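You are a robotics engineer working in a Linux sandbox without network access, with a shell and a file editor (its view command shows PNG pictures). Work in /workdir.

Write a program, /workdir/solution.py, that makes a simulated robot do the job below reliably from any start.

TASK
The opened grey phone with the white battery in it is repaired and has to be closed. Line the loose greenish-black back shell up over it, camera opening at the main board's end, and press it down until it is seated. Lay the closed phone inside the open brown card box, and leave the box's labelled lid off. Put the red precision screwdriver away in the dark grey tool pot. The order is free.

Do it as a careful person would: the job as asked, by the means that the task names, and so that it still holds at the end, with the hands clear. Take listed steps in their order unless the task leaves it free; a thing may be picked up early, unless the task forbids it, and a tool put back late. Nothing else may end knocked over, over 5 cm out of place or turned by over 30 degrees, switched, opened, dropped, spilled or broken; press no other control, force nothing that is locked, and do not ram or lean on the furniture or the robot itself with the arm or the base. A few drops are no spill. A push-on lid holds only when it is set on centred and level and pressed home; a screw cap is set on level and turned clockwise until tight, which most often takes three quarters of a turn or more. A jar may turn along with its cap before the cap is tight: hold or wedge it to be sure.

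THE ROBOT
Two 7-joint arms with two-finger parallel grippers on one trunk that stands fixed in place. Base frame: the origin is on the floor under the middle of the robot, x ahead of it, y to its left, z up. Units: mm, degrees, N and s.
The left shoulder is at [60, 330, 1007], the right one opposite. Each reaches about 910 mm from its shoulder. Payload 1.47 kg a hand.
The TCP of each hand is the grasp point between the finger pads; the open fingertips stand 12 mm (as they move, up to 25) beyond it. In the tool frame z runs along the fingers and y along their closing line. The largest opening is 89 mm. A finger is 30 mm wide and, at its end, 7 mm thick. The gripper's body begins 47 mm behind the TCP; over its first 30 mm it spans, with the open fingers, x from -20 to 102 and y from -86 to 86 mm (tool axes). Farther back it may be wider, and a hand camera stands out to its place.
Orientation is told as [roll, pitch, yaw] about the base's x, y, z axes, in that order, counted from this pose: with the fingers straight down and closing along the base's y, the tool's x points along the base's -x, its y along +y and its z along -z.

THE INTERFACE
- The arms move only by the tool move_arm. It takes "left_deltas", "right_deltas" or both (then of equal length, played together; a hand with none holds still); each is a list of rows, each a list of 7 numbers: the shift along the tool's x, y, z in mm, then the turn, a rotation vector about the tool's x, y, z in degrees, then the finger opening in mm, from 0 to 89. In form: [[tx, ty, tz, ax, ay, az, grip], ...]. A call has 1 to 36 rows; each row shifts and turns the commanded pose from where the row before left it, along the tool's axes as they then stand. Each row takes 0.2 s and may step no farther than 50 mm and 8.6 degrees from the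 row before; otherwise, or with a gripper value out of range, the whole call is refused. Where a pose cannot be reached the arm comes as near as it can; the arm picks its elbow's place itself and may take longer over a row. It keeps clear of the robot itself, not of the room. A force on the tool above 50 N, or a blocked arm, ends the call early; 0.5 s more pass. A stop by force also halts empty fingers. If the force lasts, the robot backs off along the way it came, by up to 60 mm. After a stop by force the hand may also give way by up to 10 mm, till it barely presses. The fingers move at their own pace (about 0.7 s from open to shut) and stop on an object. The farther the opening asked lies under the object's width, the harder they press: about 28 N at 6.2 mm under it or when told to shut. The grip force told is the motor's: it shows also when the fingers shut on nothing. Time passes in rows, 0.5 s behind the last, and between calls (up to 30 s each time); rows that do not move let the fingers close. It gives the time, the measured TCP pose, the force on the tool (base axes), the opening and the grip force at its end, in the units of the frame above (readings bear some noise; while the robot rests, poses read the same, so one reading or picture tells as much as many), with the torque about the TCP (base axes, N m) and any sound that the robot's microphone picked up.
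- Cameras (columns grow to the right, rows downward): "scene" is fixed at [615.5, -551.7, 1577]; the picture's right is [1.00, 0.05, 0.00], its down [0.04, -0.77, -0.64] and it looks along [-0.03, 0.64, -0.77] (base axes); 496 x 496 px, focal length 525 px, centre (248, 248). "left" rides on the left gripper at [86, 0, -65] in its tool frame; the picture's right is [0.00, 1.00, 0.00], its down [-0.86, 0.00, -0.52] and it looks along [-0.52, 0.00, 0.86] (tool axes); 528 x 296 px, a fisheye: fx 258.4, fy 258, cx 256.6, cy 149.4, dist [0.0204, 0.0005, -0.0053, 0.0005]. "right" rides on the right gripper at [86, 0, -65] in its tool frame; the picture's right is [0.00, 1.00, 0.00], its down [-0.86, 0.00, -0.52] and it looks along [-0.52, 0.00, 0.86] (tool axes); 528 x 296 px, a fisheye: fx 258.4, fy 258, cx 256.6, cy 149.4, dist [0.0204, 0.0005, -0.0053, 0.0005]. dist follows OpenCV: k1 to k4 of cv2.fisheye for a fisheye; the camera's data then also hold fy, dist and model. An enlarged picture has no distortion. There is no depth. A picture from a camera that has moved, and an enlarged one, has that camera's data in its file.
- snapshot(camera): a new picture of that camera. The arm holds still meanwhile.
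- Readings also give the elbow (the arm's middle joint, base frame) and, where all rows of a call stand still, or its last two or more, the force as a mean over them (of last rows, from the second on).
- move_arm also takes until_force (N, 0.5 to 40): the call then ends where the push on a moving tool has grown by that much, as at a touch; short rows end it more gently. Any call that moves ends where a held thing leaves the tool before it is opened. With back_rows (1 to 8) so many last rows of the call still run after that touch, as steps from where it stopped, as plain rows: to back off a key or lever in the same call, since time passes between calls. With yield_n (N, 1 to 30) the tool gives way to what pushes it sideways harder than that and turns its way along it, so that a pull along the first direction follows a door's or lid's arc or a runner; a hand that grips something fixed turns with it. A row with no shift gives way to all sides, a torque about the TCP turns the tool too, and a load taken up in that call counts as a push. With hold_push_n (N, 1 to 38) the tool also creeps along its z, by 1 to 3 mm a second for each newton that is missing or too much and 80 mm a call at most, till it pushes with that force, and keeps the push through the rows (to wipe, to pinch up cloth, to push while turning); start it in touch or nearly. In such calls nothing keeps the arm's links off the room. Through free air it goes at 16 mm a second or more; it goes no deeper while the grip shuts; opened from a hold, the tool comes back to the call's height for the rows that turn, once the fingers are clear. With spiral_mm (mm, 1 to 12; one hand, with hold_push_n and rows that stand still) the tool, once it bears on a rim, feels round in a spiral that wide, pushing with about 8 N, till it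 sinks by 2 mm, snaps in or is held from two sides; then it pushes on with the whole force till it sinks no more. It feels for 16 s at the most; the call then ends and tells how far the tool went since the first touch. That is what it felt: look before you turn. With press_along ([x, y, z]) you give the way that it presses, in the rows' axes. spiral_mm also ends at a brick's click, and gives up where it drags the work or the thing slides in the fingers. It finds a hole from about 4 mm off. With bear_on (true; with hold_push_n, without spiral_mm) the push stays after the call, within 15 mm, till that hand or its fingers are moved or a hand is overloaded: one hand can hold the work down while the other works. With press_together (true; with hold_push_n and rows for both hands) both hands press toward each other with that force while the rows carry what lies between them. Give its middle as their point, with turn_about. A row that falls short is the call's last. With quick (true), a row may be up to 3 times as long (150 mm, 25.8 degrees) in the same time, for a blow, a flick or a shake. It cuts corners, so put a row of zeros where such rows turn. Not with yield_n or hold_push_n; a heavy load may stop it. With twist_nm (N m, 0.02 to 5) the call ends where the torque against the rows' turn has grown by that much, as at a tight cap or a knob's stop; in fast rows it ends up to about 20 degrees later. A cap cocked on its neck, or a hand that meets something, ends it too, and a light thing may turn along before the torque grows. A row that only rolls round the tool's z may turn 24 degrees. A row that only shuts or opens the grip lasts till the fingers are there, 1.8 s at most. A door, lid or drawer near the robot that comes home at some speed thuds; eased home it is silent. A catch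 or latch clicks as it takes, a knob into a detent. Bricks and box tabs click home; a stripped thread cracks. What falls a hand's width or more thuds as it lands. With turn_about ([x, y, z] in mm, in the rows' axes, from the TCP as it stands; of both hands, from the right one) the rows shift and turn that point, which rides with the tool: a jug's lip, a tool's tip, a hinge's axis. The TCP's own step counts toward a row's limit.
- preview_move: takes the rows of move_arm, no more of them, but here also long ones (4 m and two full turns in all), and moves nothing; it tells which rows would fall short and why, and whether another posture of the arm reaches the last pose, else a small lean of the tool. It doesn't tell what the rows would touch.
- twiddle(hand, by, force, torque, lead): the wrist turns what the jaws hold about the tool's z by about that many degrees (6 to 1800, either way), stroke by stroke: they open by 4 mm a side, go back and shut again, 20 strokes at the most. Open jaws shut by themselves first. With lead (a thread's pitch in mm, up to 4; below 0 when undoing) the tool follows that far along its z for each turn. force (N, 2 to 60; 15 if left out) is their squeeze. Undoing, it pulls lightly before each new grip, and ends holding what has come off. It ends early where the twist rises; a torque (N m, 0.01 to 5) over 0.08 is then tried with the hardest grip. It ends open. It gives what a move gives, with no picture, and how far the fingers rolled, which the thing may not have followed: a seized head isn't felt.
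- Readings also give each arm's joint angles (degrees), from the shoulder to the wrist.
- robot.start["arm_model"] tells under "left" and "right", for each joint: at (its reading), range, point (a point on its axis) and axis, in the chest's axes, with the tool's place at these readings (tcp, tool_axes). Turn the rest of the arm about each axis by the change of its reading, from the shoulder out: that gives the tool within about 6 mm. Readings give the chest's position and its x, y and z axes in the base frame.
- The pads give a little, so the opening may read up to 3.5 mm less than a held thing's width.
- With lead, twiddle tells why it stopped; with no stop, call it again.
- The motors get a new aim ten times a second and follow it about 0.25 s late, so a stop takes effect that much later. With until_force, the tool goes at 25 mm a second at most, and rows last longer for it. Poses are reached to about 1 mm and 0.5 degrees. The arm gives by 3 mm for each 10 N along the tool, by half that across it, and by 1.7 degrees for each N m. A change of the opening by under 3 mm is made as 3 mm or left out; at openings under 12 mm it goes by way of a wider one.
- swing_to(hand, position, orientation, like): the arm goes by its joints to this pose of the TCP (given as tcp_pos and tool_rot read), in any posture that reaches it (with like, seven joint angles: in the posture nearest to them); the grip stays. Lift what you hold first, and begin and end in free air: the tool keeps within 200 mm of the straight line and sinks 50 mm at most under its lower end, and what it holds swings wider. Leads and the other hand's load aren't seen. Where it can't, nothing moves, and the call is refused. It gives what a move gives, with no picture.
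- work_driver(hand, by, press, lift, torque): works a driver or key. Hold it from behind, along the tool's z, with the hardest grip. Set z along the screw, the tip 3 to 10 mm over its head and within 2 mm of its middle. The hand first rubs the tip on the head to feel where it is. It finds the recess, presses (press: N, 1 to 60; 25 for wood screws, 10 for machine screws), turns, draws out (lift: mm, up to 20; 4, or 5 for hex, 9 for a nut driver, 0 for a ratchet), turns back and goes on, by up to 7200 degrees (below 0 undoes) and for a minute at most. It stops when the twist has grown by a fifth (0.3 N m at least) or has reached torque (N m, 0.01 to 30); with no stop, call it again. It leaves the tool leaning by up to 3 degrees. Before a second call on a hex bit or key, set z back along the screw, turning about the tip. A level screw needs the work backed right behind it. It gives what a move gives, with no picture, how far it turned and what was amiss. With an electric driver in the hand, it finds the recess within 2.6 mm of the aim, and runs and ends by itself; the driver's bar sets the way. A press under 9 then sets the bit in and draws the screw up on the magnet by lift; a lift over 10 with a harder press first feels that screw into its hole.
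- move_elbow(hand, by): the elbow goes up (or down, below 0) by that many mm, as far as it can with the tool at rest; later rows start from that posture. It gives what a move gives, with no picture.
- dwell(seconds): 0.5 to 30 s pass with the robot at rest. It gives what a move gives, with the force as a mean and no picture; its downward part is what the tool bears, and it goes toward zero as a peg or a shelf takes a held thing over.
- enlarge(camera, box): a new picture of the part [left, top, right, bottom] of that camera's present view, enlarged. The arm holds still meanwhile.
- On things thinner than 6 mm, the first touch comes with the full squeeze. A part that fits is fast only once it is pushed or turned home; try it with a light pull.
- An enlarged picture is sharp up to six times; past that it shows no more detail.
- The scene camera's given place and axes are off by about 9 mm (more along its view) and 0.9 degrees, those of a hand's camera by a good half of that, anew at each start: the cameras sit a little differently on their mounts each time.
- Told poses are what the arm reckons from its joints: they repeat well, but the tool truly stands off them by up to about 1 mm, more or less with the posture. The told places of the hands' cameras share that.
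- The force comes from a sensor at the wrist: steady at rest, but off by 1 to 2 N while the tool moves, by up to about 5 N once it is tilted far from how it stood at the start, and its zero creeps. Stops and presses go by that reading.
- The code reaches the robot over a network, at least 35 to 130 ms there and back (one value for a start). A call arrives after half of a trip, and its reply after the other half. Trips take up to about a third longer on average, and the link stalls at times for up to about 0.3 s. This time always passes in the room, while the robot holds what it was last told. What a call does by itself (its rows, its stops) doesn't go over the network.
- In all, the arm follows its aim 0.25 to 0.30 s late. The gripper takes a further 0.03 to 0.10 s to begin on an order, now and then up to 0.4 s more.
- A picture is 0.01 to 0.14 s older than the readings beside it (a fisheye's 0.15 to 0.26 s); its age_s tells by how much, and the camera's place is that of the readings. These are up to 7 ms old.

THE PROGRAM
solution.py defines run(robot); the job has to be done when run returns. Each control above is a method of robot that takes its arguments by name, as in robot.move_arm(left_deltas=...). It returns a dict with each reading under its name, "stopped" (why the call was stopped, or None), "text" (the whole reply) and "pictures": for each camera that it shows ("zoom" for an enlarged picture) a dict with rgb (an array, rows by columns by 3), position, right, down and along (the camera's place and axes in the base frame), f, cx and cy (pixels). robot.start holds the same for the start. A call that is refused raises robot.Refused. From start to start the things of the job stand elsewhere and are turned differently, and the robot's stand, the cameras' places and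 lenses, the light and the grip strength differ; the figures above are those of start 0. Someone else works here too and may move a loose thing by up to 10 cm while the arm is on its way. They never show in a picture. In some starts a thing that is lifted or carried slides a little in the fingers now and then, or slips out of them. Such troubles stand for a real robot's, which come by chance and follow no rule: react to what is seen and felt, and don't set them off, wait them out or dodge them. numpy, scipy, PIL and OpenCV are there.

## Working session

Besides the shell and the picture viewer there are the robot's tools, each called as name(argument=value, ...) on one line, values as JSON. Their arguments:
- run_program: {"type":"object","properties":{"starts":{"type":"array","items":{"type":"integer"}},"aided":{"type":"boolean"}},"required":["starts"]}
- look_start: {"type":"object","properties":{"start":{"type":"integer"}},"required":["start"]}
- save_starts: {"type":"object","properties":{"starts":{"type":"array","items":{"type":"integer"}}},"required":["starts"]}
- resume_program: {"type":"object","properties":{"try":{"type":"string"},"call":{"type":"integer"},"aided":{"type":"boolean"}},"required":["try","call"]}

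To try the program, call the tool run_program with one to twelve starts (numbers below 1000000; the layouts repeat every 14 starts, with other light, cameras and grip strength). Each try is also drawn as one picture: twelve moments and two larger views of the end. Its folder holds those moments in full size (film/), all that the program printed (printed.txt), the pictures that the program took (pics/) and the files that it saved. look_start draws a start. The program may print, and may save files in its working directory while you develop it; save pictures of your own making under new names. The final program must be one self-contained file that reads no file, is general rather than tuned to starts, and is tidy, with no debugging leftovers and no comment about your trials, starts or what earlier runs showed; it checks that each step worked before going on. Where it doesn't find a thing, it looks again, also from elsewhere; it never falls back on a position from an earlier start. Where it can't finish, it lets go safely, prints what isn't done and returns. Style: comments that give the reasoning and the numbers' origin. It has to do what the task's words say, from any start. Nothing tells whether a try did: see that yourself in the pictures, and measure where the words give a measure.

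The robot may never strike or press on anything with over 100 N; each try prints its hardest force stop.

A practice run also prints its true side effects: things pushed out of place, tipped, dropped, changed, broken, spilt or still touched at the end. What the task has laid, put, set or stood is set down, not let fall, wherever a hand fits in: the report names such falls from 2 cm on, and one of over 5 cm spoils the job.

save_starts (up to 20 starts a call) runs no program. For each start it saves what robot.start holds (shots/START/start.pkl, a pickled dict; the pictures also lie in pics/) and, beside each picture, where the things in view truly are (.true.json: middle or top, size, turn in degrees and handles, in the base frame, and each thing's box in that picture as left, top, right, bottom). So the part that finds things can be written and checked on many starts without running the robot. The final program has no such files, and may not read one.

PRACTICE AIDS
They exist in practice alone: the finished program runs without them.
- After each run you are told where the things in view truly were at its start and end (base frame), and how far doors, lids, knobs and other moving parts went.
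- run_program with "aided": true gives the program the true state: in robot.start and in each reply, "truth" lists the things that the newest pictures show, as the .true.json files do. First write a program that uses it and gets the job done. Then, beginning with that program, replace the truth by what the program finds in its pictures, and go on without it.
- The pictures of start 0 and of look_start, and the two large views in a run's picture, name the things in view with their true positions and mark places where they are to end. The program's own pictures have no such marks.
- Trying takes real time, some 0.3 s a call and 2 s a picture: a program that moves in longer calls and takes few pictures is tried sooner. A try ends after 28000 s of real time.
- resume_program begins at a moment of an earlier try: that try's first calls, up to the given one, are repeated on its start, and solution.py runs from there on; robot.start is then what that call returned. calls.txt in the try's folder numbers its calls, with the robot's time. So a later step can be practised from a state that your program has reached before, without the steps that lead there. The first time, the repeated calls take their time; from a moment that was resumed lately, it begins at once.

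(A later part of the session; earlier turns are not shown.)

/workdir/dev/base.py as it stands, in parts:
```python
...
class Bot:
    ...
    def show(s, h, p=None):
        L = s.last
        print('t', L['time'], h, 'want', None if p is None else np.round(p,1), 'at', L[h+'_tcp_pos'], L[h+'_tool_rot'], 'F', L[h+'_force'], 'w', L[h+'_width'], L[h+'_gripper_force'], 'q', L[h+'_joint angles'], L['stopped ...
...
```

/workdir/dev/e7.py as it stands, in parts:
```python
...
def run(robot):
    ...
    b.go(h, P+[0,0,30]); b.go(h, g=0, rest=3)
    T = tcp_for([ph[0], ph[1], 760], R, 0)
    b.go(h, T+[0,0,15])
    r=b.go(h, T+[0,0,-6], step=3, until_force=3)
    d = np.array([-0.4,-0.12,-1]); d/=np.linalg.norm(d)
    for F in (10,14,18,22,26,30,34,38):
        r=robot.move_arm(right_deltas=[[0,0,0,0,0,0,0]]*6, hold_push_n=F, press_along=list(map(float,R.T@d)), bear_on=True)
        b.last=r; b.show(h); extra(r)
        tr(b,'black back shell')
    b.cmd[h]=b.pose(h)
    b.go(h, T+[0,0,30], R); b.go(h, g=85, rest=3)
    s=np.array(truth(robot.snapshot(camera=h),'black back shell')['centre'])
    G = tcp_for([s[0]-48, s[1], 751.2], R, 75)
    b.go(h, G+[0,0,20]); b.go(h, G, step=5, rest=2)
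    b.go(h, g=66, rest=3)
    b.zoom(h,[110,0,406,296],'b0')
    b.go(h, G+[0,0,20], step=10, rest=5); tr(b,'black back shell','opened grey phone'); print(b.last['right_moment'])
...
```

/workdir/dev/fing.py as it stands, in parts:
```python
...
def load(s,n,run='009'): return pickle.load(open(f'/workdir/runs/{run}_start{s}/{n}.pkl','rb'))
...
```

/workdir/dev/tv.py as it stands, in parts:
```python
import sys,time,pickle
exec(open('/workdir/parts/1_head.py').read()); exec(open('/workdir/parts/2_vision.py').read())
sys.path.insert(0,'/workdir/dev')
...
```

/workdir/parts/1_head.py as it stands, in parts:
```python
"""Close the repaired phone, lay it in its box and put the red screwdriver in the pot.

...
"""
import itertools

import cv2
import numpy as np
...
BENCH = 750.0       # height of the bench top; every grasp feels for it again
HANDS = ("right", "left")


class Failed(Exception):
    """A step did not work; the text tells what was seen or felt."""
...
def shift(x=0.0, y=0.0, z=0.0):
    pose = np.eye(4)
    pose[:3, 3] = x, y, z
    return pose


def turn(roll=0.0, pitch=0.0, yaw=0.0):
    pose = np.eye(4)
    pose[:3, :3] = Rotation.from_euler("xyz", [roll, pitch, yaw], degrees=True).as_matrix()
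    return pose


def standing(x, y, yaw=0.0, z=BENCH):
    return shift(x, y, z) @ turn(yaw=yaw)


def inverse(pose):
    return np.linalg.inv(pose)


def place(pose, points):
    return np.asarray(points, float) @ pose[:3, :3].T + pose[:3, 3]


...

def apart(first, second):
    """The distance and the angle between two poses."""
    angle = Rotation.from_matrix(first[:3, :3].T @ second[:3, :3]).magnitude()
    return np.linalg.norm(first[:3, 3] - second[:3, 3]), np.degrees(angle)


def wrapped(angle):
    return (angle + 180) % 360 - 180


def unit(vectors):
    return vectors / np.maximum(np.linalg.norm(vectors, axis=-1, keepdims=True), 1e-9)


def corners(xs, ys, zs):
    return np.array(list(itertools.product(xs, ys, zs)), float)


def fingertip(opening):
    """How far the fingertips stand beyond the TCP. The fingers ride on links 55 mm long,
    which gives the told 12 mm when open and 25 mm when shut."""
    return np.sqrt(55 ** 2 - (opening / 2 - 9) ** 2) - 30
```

```bash
cd /workdir
python3 - <<'E'
import re
p='parts/1_head.py'; s=open(p).read()
s=s.replace('''def place(pose, points):
    return np.asarray(points, float) @ pose[:3, :3].T + pose[:3, 3]
''','''def place(poses, points):
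    """Points given in a pose's frame, in the base frame; for one pose or a stack of them."""
    return np.asarray(points, float) @ np.swapaxes(poses[..., :3, :3], -1, -2) + poses[..., None, :3, 3]
''')
s=s.replace('''def fingertip(opening):''','''def filled(block, spacing):
    """A grid of points through the block that these corners span."""
    return corners(*(np.linspace(low, high, 2 + int((high - low) / spacing))
                     for low, high in zip(block.min(0), block.max(0))))


def fingertip(opening):''')
open(p,'w').write(s)
E
cat > parts/2_vision.py <<'E'


# ---------------------------------------------------------------- what things look like

def soft(value, limit, width):
    """A step from 0 to 1 round the limit (downward if the width is below 0)."""
    return 0.5 + 0.5 * np.tanh((value - limit) / width)


def colour_match(name, log_rgb):
    """How well pixels suit a colour, from 0 to 1. Differences of logarithms don't change
    with shade or exposure; the limits leave about 0.2 for a camera's colour cast."""
    red, green, blue = np.moveaxis(log_rgb, -1, 0)
    light = (red + green + blue) / 3
    tint = np.maximum(abs(red - blue), abs(red - green))
    if name == "black":
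        return soft(light, 4.4, -0.3) * soft(tint, 0.45, -0.1)
    if name == "grey":
        return soft(light, 4.7, -0.3) * soft(tint, 0.4, -0.1)
    if name == "white":
        return soft(light, 4.5, 0.3) * soft(tint, 0.35, -0.1)
    if name == "card":
        return soft(green - blue, 0.22, 0.1) * soft(red - green, 0.12, 0.1) * soft(red - blue, 1.3, -0.2)
    if name == "red":
        return soft(red - green, 0.65, 0.2) * soft(green - blue, 0.35, -0.15)
    if name == "purple":
        return soft((red + blue) / 2 - green, 0.13, 0.08) * soft(blue - green, 0.1, 0.1)
    if name == "blue":
        return soft(blue - red, 0.7, 0.2) * soft(blue - green, 0.1, 0.1)
    return soft(green - red, 0.35, 0.15) * soft(green - blue, 0.1, 0.1)     # green


def edge(start, end, outward, lighter=0, spacing=4.0):
    """Points on a straight edge, as rows of place, direction, outward side and which side
    is lighter (1 the outer, -1 the inner, 0 either)."""
    start, end = np.array(start, float), np.array(end, float)
    count = max(2, round(np.linalg.norm(end - start) / spacing))
    rest = [*unit(end - start), *outward, lighter]
    return np.array([[*point, *rest] for point in np.linspace(start, end, count)])


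def outline(length, width, radius, z, lighter=0, middle=(0, 0), spacing=4.0):
    """The same for a level rectangle with round corners."""
    half_x, half_y = length / 2 - radius, width / 2 - radius
    rim = [(np.array([sx * half_x, sy * half_y]), np.array([sx * np.cos(a), sy * np.sin(a)]))
           for sx, sy in itertools.product((-1, 1), repeat=2)
           for a in np.linspace(0, np.pi / 2, 2 + round(radius * 1.6 / spacing))[1:-1]]
    for side in (-1, 1):
        rim += [(np.array([x, side * half_y]), np.array([0, side]))
                for x in np.linspace(-half_x, half_x, 1 + round(2 * half_x / spacing))]
        rim += [(np.array([side * half_x, y]), np.array([side, 0]))
                for y in np.linspace(-half_y, half_y, 1 + round(2 * half_y / spacing))]
    return np.array([[*(middle + hub + radius * out), z, -out[1], out[0], 0, *out, 0, lighter]
                     for hub, out in rim])


class Kind:
    """A kind of thing: its size, its edges, and patches (colour, x range, y range) on the
    level at which it shows from above. It looks the same again after so many turns (degrees)."""

    def __init__(self, name, size, level, edges, patches, turns=360):
        self.name, self.size, self.level, self.turns = name, np.array(size, float), level, turns
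        self.edges = np.vstack(edges)
        self.patches = [(colour, corners(np.linspace(*xs, 9), np.linspace(*ys, 5), [level]))
                        for colour, xs, ys in patches]
        self.hull = corners([-size[0] / 2, size[0] / 2], [-size[1] / 2, size[1] / 2], [0, size[2]])


# The figures are the things' own, measured in rectified close-ups.
PHONE = Kind("opened phone", (151, 72, 6), 6, [
    outline(149, 71.8, 9.5, 5),
    edge((-51.5, -28, 6), (-51.5, 16, 6), (-1, 0, 0), -1),      # the battery's label
    edge((21.2, -16, 6), (21.2, 16, 6), (1, 0, 0), -1),
    edge((-49, -31.1, 6), (18, -31.1, 6), (0, -1, 0), -1),
    edge((-49, 18.8, 6), (18, 18.8, 6), (0, 1, 0), -1)],        # its purple stripe
    [("purple", (-48, 18), (22, 28)), ("white", (-46, 6), (-28, 14))])
SHELL = Kind("back shell", (156, 77, 7), 5.5, [outline(152, 73.8, 10.5, 5.5, 1)],
             [("black", (-68, 68), (-30, 30))], turns=180)
CLOSED = Kind("closed phone", (156, 77, 9), 7.5, [outline(152, 73.8, 10.5, 7.5, 1)],
              [("black", (-68, 68), (-30, 30))], turns=180)
# The bright ring round the shell's camera opening (1 mm wide) tells its two ends apart.
RING = outline(12, 23, 6, 1.3, middle=(63.2, 16.9), spacing=2)
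BOX = Kind("box", (185, 100, 34), 34, [outline(185, 100, 1, 34, spacing=5)],
           # Card in the middle too: the lid is of the same size but has a white label there.
           [("card", (-85, 85), (-43, 43)), ("card", (-40, 40), (-18, 18))], turns=180)
DRIVER = Kind("screwdriver", (102, 10, 10), 4.5, [
    *[edge((-42, side * 3.3, 5), (10, side * 3.5, 4), (0, side, 0), spacing=3) for side in (-1, 1)],
    *[edge((20, side, 3), (46, side, 2), (0, side, 0), spacing=4) for side in (-1, 1)],
    *[edge((-49, side * 4.9, 5.3), (-45, side * 4.9, 5.3), (0, side, 0), 1, 1) for side in (-1, 1)],
    edge((-51, -3, 5.3), (-51, 3, 5.3), (-1, 0, 0), 1, 1),
    edge((-43, -2, 6.5), (-43, 2, 6.5), (-1, 0, 0), spacing=1)],
    [("red", (-41, -30), (-1.5, 1.5)), ("red", (-30, 0), (-1.5, 1.5)), ("red", (0, 12), (-1.5, 1.5))])
HANDLE_MIDDLE = -13.5       # the red handle runs from -43 to 16, behind it is a black cap
POT = Kind("pot", (70, 70, 80), 80,
           [outline(69, 69, 34.5, 80, spacing=3), outline(63, 63, 31.5, 80, 1, spacing=3)],
           [("grey", (-20, 20), (-20, 20))], turns=0)
BOTTLE_RADIUS, BOTTLE_HEIGHT = 43.0, 318.0


def finger_edges(opening):
    """The fingers' outline as their own camera sees it, in the tool frame."""
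    tip, half, parts = fingertip(opening), opening / 2, []
    for side in (-1, 1):
        inner, outer = side * half, side * (half + 7.1)
        parts += [edge((-10, inner, tip), (10, inner, tip), (0, 0, 1), 1, 1.7),
                  edge((-15, inner, tip - 30), (-15, inner, tip - 5), (-1, 0, 0), 1, 2),
                  edge((15, outer, tip - 12), (15, outer, tip - 4), (0, side, 0), 1, 1.3),
                  edge((14.6, side * (half + 3), tip - 0.4), (14.6, side * (half + 6), tip - 0.4),
                       (0.7, 0, 0.7), 1, 0.8)]
    return np.vstack(parts)


def finger_blocks(opening):
    """Blocks that enclose each finger's plate and the bar behind it (tool frame)."""
    tip, half = fingertip(opening), opening / 2
    return [corners([-wide, wide], [side * half, side * (half + thick)], [tip - 44, tip - short])
            for side in (-1, 1) for wide, thick, short in ((15, 7.5, 0), (8, 14, 8))]


def body_blocks(opening):
    """The same for the gripper's body and its links, which span 58 mm a side when shut
    and 86 mm when open."""
    links = [corners([-16, 16], [side * max(opening / 2 - 22, 4), side * (58 + 0.32 * opening)],
                     [-80, fingertip(opening) - 42]) for side in (-1, 1)]
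    return [corners([-38, 38], [-53, 53], [-140, -47]), *links]


CAMERA_BLOCK = corners([60, 102], [-20, 20], [-100, -55])


# ---------------------------------------------------------------- finding them in pictures

class View:
    """An enlarged picture (it has no distortion) and the pose of its camera."""

    def __init__(self, picture, camera):
        self.camera, self.focal = camera, picture["f"]
        self.centre = np.array([picture["cx"], picture["cy"]]) - 0.5
        # The 12 grey levels added keep the grain of dark parts from passing for edges.
        self.log = cv2.GaussianBlur(np.log(picture["rgb"].astype(np.float32) + 12), (0, 0), 0.7)
        self.clear = np.zeros(self.log.shape[:2], np.float32)
        self.clear[3:-3, 3:-3] = 1

    def project(self, points):
        local = (points - self.camera[:3, 3]) @ self.camera[:3, :3]
        return self.centre + self.focal * local[..., :2] / np.maximum(local[..., 2:], 3)

    def grain(self, point):
        """The size of a pixel at this point."""
        return max((point - self.camera[:3, 3]) @ self.camera[:3, 2], 3) / self.focal

    def hide(self, points):
        """Leave out what lies behind a convex body."""
        hull = cv2.convexHull(np.clip(self.project(points), -2e4, 2e4).round().astype(np.int32))
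        cv2.fillConvexPoly(self.clear, hull, 0)
        cv2.polylines(self.clear, [hull], True, 0, 5)

    @staticmethod
    def read(image, pixels):
        grid = np.clip(pixels, -1e4, 1e4).astype(np.float32).reshape(len(pixels), -1, 2)
        values = cv2.remap(image, grid, None, cv2.INTER_LINEAR, borderMode=cv2.BORDER_REPLICATE)
        return values.reshape(pixels.shape[:-1] + image.shape[2:])

    def shows(self, points):
        return self.read(self.clear, self.project(points)) > 0.99

    def colour_at(self, colour, points):
        """The match with a colour at each point; 0 where the point is hidden."""
        pixels = self.project(points)
        return colour_match(colour, self.read(self.log, pixels)) * self.read(self.clear, pixels)

    def nearby_edges(self, edges, pose, reach):
        """Search across each edge point for the picture's own edge, up to reach (pixels).
        Gives the pixels found, the search directions and their contrast, from 0 to 1."""
        points = place(pose, edges[:, :3])
        pixels = self.project(points)
        along = unit(self.project(points + edges[:, 3:6] @ pose[:3, :3].T) - pixels)
        across = along[:, ::-1] * [-1, 1]
        outward = self.project(points + edges[:, 6:9] @ pose[:3, :3].T) - pixels
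        across *= np.where((across * outward).sum(1) < 0, -1, 1)[:, None]
        steps = np.arange(-reach - 1, reach + 1.1, 0.5)
        lines = pixels[:, None] + steps[:, None] * across[:, None]
        profile = np.mean([self.read(self.log, lines + k * along[:, None]) for k in (-2, 0, 2)], axis=0)
        slope = np.gradient(profile, 0.5, axis=1)
        lighter = edges[:, 9:10]
        rise = np.where(lighter == 0, np.sqrt((slope ** 2).mean(2)), lighter * slope.mean(2))
        rise = rise * (self.read(self.clear, lines) > 0.99)
        # Of two edges the nearer one wins, unless the other is clearly stronger.
        peak = (rise[:, 1:-1] >= rise[:, :-2]) & (rise[:, 1:-1] > rise[:, 2:])
        merit = np.sqrt(np.maximum(rise[:, 1:-1], 0)) * peak * np.exp(-0.5 * (steps[1:-1] / reach) ** 2)
        rows, best = np.arange(len(edges)), merit.argmax(1) + 1
        before, top, after = rise[rows, best - 1], rise[rows, best], rise[rows, best + 1]
        offset = steps[best] + 0.25 * np.clip((before - after) / np.minimum(before - 2 * top + after, -1e-6), -1, 1)
        contrast = soft(top, 0.035, 0.02) * (merit.max(1) > 0) * self.shows(points)
        return pixels + offset[:, None] * across, across, contrast

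    def fit(self, edges, start, freedom, reach):
        """Move a pose till its edges lie on the picture's. freedom tells how far it may well
        be off (x, y, z, roll, pitch, yaw in its own frame; 0 is fixed), reach how far to
        search (mm). Gives the share of its visible edge points that agree, and the pose."""
        freedom = np.array(freedom, float)
        free = np.flatnonzero(freedom)

        def posed(values):
            change = np.zeros(6)
            change[free] = values * freedom[free]
            return start @ shift(*change[:3]) @ turn(*change[3:])

        def misses(values):
            return ((self.project(place(posed(values), edges[:, :3])) - found) * across).sum(1)

        values = np.zeros(len(free))
        widest = np.clip(reach / self.grain(start[:3, 3]), 2, 40)
        for pixels in np.geomspace(widest, 1.5, 5):
            found, across, contrast = self.nearby_edges(edges, posed(values), pixels)
            miss = misses(values)
            slopes = np.array([misses(values + 0.01 * axis) - miss for axis in np.eye(len(free))]).T / 0.01
            step = np.zeros(len(free))
            for _ in range(4):
                # Least squares that give stray points little say. Neighbouring points share
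                # their errors, so each counts as good to 2 pixels only.
                weight = contrast / (1 + ((miss + slopes @ step) / (pixels / 3)) ** 2) / 2 ** 2
                step = -np.linalg.solve(slopes.T * weight @ slopes + np.eye(len(free)),
                                        slopes.T @ (weight * miss) + values)
            values = values + step
        visible = self.shows(place(posed(values), edges[:, :3])).sum()
        agreeing = (contrast * np.exp(-0.5 * misses(values) ** 2)).sum()
        # A thing that is almost hidden can't score well on the few points left.
        return agreeing / max(visible, 0.3 * len(edges)), posed(values)

    def colours_suit(self, kind, pose):
        """The poorest match among the kind's visible patches; 1 if all are hidden."""
        matches = [1.0]
        for colour, points in kind.patches:
            points = place(pose, points)
            points = points[self.shows(points)]
            if len(points) >= 8:
                matches.append(self.colour_at(colour, points).mean())
        return min(matches)

    def candidates(self, kind, middle, radius, count=8):
        """The likeliest poses of a kind within radius of middle: its edges and patches are
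        correlated, at every turn, with the picture as rectified to their level."""
        cell = 1.5 if kind in (DRIVER, POT) else 2.2
        rim = int(np.hypot(*kind.size[:2]) / 2 / cell) + 2
        span = np.arange(-int(radius / cell) - rim, int(radius / cell) + rim + 1) * cell
        xs, ys = np.meshgrid(middle[0] + span, middle[1] + span, indexing="ij")
        pixels = self.project(np.dstack([xs, ys, np.full_like(xs, BENCH + kind.level)]))
        blur = 0.4 * cell / self.grain(np.array([*middle, BENCH]))
        flat, clear = self.read(cv2.GaussianBlur(self.log, (0, 0), min(blur, 4)), pixels), self.read(self.clear, pixels)
        # Edge directions as doubled angles, so that light-to-dark and dark-to-light agree.
        dx, dy = np.gradient(flat, axis=(0, 1))
        xx, yy, xy = (cv2.GaussianBlur(m.mean(2), (0, 0), 1.0) for m in (dx * dx, dy * dy, dx * dy))
        layers = [(xx - yy) / (xx + yy + 0.03 ** 2), 2 * xy / (xx + yy + 0.03 ** 2)]
        layers += [colour_match(colour, flat) for colour, _ in kind.patches]
        layers = (np.dstack(layers) * clear[..., None]).astype(np.float32)
        best = np.full((len(span) - 2 * rim,) * 2, -np.inf)
        best_yaw = np.zeros_like(best)
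        for yaw in np.arange(0, max(kind.turns, 1), 4):
            pose, stamp = turn(yaw=yaw), np.zeros((2 * rim + 1, 2 * rim + 1, layers.shape[2]), np.float32)
            nx, ny, _ = place(pose, kind.edges[:, 6:9]).T
            marks = [(kind.edges[:, :3], nx * nx - ny * ny), (kind.edges[:, :3], 2 * nx * ny)]
            marks += [(points, 0.5 / len(kind.patches)) for _, points in kind.patches]
            for layer, (points, value) in enumerate(marks):
                cells = (place(pose, points)[:, :2] / cell).round().astype(int) + rim
                np.add.at(stamp[..., layer], tuple(cells.T), value / len(points))
            score = cv2.matchTemplate(layers, stamp, cv2.TM_CCORR)
            best_yaw[score > best] = yaw
            best = np.maximum(best, score)
        poses = []
        for _ in range(count):
            i, j = np.unravel_index(best.argmax(), best.shape)
            poses.append(standing(xs[i + rim, 0], ys[0, j + rim], best_yaw[i, j]))
            gap = int(12 / cell)
            best[max(i - gap, 0):i + gap + 1, max(j - gap, 0):j + gap + 1] = -np.inf
        return poses

    def ring_contrast(self, kind, pose):
        """How much lighter the ring's line is than the shell to both sides of it."""
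        best = 0.0
        for dx, dy in itertools.product((-1.4, -0.7, 0, 0.7, 1.4), repeat=2):
            rings = [place(pose, RING[:, :3] + [dx, dy, kind.level] + k * RING[:, 6:9]) for k in (-2, 0, 2)]
            shown = self.shows(rings[1])
            if shown.mean() > 0.5:
                inner, line, outer = (self.read(self.log, self.project(ring[shown])).mean(1) for ring in rings)
                best = max(best, np.median(line - np.maximum(inner, outer)))
        return best

    def judge(self, kind, guess):
        """Fit a kind from a guess at its pose. Gives a score, from 0 to 1, and the pose."""
        # Height is free too: it takes up the camera's error, and a thing may lie on another.
        freedom = (5, 5, 2, 0, 0, 4 if kind.turns else 0)
        fits = [self.fit(kind.edges, guess, freedom, 4)]
        if kind is DRIVER:      # its red handle fits either way round; the cap and blade don't
            back = fits[0][1] @ shift(HANDLE_MIDDLE) @ turn(yaw=180) @ shift(-HANDLE_MIDDLE)
            fits.append(self.fit(kind.edges, back, freedom, 3))
        score, pose = max(((support * soft(self.colours_suit(kind, pose), 0.25, 0.12), pose)
                           for support, pose in fits), key=first)
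        if kind in (SHELL, CLOSED):
            if self.ring_contrast(kind, pose @ turn(yaw=180)) > self.ring_contrast(kind, pose) + 0.03:
                pose = pose @ turn(yaw=180)
        return score, pose

    def find(self, kind, middle, radius):
        """The best score and pose of a kind within radius of middle."""
        return max((self.judge(kind, guess) for guess in self.candidates(kind, middle, radius)), key=first)

    def bottle(self):
        """Where the water bottle stands, by its label: a green band 164 to 176 mm up and a
        blue one above it. None if it doesn't show."""
        def match(middles):
            facing = np.arctan2(*(self.camera[:2, 3] - middles).T[::-1])
            angles = facing[:, None] + np.radians(np.linspace(-75, 75, 15))
            rings = middles[:, None] + BOTTLE_RADIUS * np.dstack([np.cos(angles), np.sin(angles)])
            green, blue = (self.colour_at(colour, np.hstack([np.insert(rings, 2, BENCH + z, axis=2) for z in heights]))
                           for colour, heights in (("green", (166, 170, 174)), ("blue", (179, 191, 204))))
            return np.sqrt(green.mean(1) * blue.mean(1))

        middle = self.camera[:2, 3]
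        for radius, step in ((450, 6), (12, 1)):
            span = np.arange(-radius, radius + 1, step)
            middles = middle + corners(span, span, [0])[:, :2]
            scores = match(middles)
            middle = middles[scores >= 0.95 * scores.max()].mean(0)
        return middle if scores.max() > 0.4 else None
E
python3 - <<'E'
p='/workdir/parts/1_head.py'; s=open(p).read()
s=s.replace("import itertools\n","import itertools\nimport operator\n").replace('HANDS = ("right", "left")\n','first = operator.itemgetter(0)\n')
s=s.replace("def apart(first, second):","def apart(one, other):").replace("first[:3, :3].T @ second[:3, :3]","one[:3, :3].T @ other[:3, :3]").replace("first[:3, 3] - second[:3, 3]","one[:3, 3] - other[:3, 3]")
open(p,'w').write(s)
E
cat > parts/3_arm.py <<'E'


# ---------------------------------------------------------------- the room and the arms

OPEN = 89.0
DOWN = turn(roll=180)       # fingers straight down, the camera on the +x side
NADIR = 31.0                # at this tilt of the tool its camera looks straight down
HOVER = 45.0                # this far over a grasp, the fingertips clear the box's rim
AMPLE = 15.0                # room to spare that covers the errors of sight and of the arm's path


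def tool_pose(x, y, z, roll, tilt, heading):
    """The camera is on the heading's side; a tilt above 0 leans the fingers that way too."""
    return shift(x, y, z) @ turn(roll, -tilt, heading) @ DOWN


def corner_at(x, tilt, heading, opening):
    """The tool's pose that sets the lowest corner of the fingers (30 mm wide) at (x, 0, 0)."""
    return tool_pose(x, 0, 0, 0, tilt, heading) @ shift(15 * np.sign(tilt), 0, -fingertip(opening))


class Room:
    """Where things were last seen, and how far points are from them."""

    def __init__(self):
        self.seen, self.bottle = {}, None

    def clearance(self, points, ignore=()):
        """The least gap of each set of points (sets, points, 3) to any thing."""
        gaps = [np.full(points.shape[:2], 1e3)]
        if self.bottle is not None:
            aside = np.linalg.norm(points[..., :2] - self.bottle, axis=-1) - BOTTLE_RADIUS
            gaps.append(np.maximum(aside, points[..., 2] - BENCH - BOTTLE_HEIGHT))
        if POT in self.seen:
            # A shelf stands behind the work, so nothing goes beyond the pot or the phone
            # and the 70 mm that the camera needs there.
            ends = [pose[0, 3] + (35 if kind is POT else 130) for kind, pose in self.seen.items()]
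            gaps.append(max(ends) - points[..., 0])
        for kind, pose in self.seen.items():
            if kind in ignore:
                continue
            x, y, z = np.moveaxis(place(inverse(pose), points), -1, 0)
            if kind is POT:     # a tube, with a wall 3.5 mm thick
                aside = abs(np.hypot(x, y) - 33.25) - 1.75
            else:
                aside = np.maximum(abs(x) - kind.size[0] / 2, abs(y) - kind.size[1] / 2)
            gap = np.maximum(aside, z - kind.size[2])
            # Flat things are better avoided but bar no way: the hand comes down by touch.
            gaps.append(gap if kind in (BOX, POT) else np.maximum(gap, 3))
        return np.min(gaps, axis=(0, 2))


class Arm:
    """One arm: its readings, its moves and its camera."""

    def __init__(self, robot, name, room):
        self.robot, self.name, self.room = robot, name, room
        self.side = 1 if name == "left" else -1
        self.shoulder = np.add(robot.start["chest position"], robot.start["arm_model"][name]["point"][0])
        self.grip = OPEN
        self.load, self.hold = None, None       # the kind that it holds, and its pose in the tool frame
        self.read(robot.start)
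        self.lens = robot.start["pictures"][name]
        camera = np.eye(4)
        camera[:3] = np.transpose([self.lens[key] for key in ("right", "down", "along", "position")])
        self.mount, self.calibrated = inverse(self.pose) @ camera, False

    def read(self, reply):
        position, angles, force, self.opening = (
            reply[f"{self.name}_{key}"] for key in ("tcp_pos", "tool_rot", "force", "width"))
        self.pose = shift(*position) @ turn(*angles) @ turn(pitch=180)
        self.force = np.array(force, float)

    # ------------------------------------------------ where it can go

    def margins(self, poses, opening, working_at=(), loaded=False):
        """The room (mm, AMPLE at most) that each tool pose leaves to the arm's limits and to
        things. The fingers and their load may come close to what they are working at."""
        poses = np.reshape(poses, (-1, 4, 4))
        # From the arm's model: the last joint lies 247 mm behind the TCP, the wrist 76 mm
        # beside it, and that 649 mm from the shoulder at most.
        along = poses[:, :3, 2]
        last_joint = poses[:, :3, 3] - 247 * along
        line = last_joint - self.shoulder
        outward = unit(line - (line * along).sum(1, keepdims=True) * along)
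        wrist = last_joint - 76 * outward
        reach = 649 - 8 - np.linalg.norm(wrist - self.shoulder, axis=1)
        # The last joint ends at 175 degrees; the elbow's place may add 15 to this estimate.
        roll = 160 - np.degrees(np.arccos(np.clip((outward * poses[:, :3, 0]).sum(1), -1, 1)))
        links = np.stack([last_joint + 80 * along, last_joint + 40 * along, last_joint,
                          *(wrist + share * (self.shoulder - wrist) for share in (0, 0.08, 0.16, 0.24))], axis=1)
        body = place(poses, np.vstack([filled(block, 20) for block in [*body_blocks(opening), CAMERA_BLOCK]]))
        fingers = [filled(block, 8) for block in finger_blocks(opening)]
        if loaded:
            fingers.append(place(self.hold, filled(self.load.hull, 15)))
        return np.min([
            np.full(len(poses), AMPLE), reach / 2, roll,
            self.room.clearance(links) - 55,                    # the links' radius
            self.room.clearance(body),
            body[..., 2].min(1) - BENCH - 18,                   # odds and ends lie up to 18 mm high
            self.room.clearance(place(poses, np.vstack(fingers)), working_at)], axis=0)

    def figures(self, pose):
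        """A pose as tool_pose takes it. The heading is counted on from the direction of the
        arm, so that going from one to another never turns the wrist past its end."""
        roll, pitch, yaw = Rotation.from_matrix((pose @ DOWN)[:3, :3]).as_euler("xyz", degrees=True)
        radial = self.radial(pose)
        return np.array([*pose[:3, 3], roll, -pitch, radial + wrapped(yaw - radial)])

    def radial(self, pose):
        x, y, _ = pose[:3, 3] - self.shoulder
        return np.degrees(np.arctan2(y, x))

    def path(self, stations, stride=None):
        """Poses from the present one through the stations, a row's step apart."""
        stride = stride or (25 if self.load else 40)
        figures, poses = [self.figures(pose) for pose in [self.pose, *stations]], []
        for start, end in zip(figures, figures[1:]):
            count = int(np.ceil(max(np.linalg.norm((end - start)[:3]) / stride, abs(end - start)[3:].sum() / 8)))
            poses += [tool_pose(*between) for between in np.linspace(start, end, count + 1)[1:]]
        return poses

    def route(self, goal):
        """A clear way to a pose in free air: straight, else higher, else drawn back too."""
        def margins(poses):
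            return self.margins(poses, self.grip, [self.load], loaded=bool(self.load))

        wanted, routes = min(10, *margins([self.pose, goal])) - 1, []
        for back, rise in itertools.product((0, 100, 200), (None, 0, 30, 70, 130, 220)):
            ends = [self.pose, goal]
            if rise is not None:
                ends = [shift(z=max(self.pose[2, 3], goal[2, 3]) + rise - pose[2, 3]) @ pose for pose in ends]
            drawn = [shift(*-back * unit(pose[:2, 2] + 0.2 * unit((pose[:3, 3] - self.shoulder)[:2]))) @ pose
                     for pose in ends]
            poses = self.path([ends[0], *drawn, ends[1], goal]) or [goal]
            routes.append((margins(poses).min(), poses))
            if routes[-1][0] >= wanted:
                break
        margin, poses = max(routes, key=first)
        if margin < min(wanted, 0):
            raise Failed(f"the {self.name} hand has no clear way")
        return poses

    # ------------------------------------------------ moving

    def play(self, poses, rests=2, **options):
        """Run through poses. Rows count from the measured pose, so errors never add up."""
        rows = []
        for before, after in zip([self.pose, *poses], poses):
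            step = inverse(before) @ after
            rows.append([*step[:3, 3], *Rotation.from_matrix(step[:3, :3]).as_rotvec(degrees=True), self.grip])
        rows += [[0, 0, 0, 0, 0, 0, self.grip]] * rests
        for start in range(0, len(rows), 36):
            deltas = {f"{self.name}_deltas": np.round(rows[start:start + 36], 3).tolist()}
            reply = self.robot.move_arm(**deltas, **options)
            self.read(reply)
            if self.load and self.opening < self.grip + 2:
                lost, self.load = self.load, None
                raise Failed(f"the {lost.name} has left the fingers")
            if reply["stopped"]:
                if "as much as was asked" not in reply["stopped"]:
                    raise Failed(reply["stopped"])
                break
        return reply

    def follow(self, poses):
        self.play(poses)
        if poses and np.greater(apart(self.pose, poses[-1]), (12, 4)).any():
            raise Failed(f"the {self.name} arm fell short")

    def go(self, goal, stride=None):
        self.follow(self.path([goal], stride))

    def travel(self, goal):
        self.follow(self.route(goal))

    def rise(self, height):
        self.go(shift(z=height) @ self.pose, 15)

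    def settle(self, goal):
        """Go to a nearby pose and correct by the readings, as the arm stops up to 1 mm off."""
        self.go(goal, 10)
        for _ in range(4):
            if np.less(apart(self.pose, goal), (0.45, 0.2)).all():
                break
            self.play([goal])

    def feel(self, goal):
        """Creep towards a pose till something is touched, and tell whether it was. 3 N lies
        above the 1 to 2 N by which the sensor is off in motion."""
        return bool(self.play(self.path([goal], 2), 0, until_force=3)["stopped"])

    def set_grip(self, opening):
        self.grip = opening
        self.play([], 5)

    def release(self, opening):
        self.load = None
        self.set_grip(opening)

    # ------------------------------------------------ looking

    def picture(self, box):
        zoom = self.robot.enlarge(camera=self.name, box=[int(side) for side in box])["pictures"]["zoom"]
        return View(zoom, self.pose @ self.mount)

    def look(self, points):
        """An enlarged picture round these points, with the hand's own parts left out."""
        local = place(inverse(self.pose @ self.mount), points)
        off_axis = np.arctan2(np.hypot(local[:, 0], local[:, 1]), local[:, 2])
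        # A fisheye's radius grows with the angle; its distortion adds under 3 per cent.
        pixels = [self.lens["cx"], self.lens["cy"]] + self.lens["f"] * unit(local[:, :2]) * off_axis[:, None]
        size = np.array(self.lens["rgb"].shape[1::-1])
        middle = np.clip((pixels.min(0) + pixels.max(0)) / 2, 30, size - 30)
        half = max(abs(pixels - middle).max(), 30)
        view = self.picture([*np.maximum(middle - half, 0), *np.minimum(middle + half, size)])
        for block in finger_blocks(self.opening) + body_blocks(self.opening):
            view.hide(place(self.pose, block))
        return view

    def calibrate(self):
        """The camera sits some mm off its told place; its own open fingers show by how much."""
        view, edges = self.picture([110, 250, 410, 290]), finger_edges(self.opening)
        freedom = (8, 8, 8, 0, 0, 0)
        _, pose = max((view.fit(edges, self.pose @ shift(*offset), freedom, 5)
                       for offset in corners(*[(-7, 0, 7)] * 3)), key=first)
        support, pose = view.fit(edges, pose, freedom, 1)
        if support > 0.6:
            self.mount, self.calibrated = inverse(pose) @ self.pose @ self.mount, True
E
```

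```text
(no output)
```

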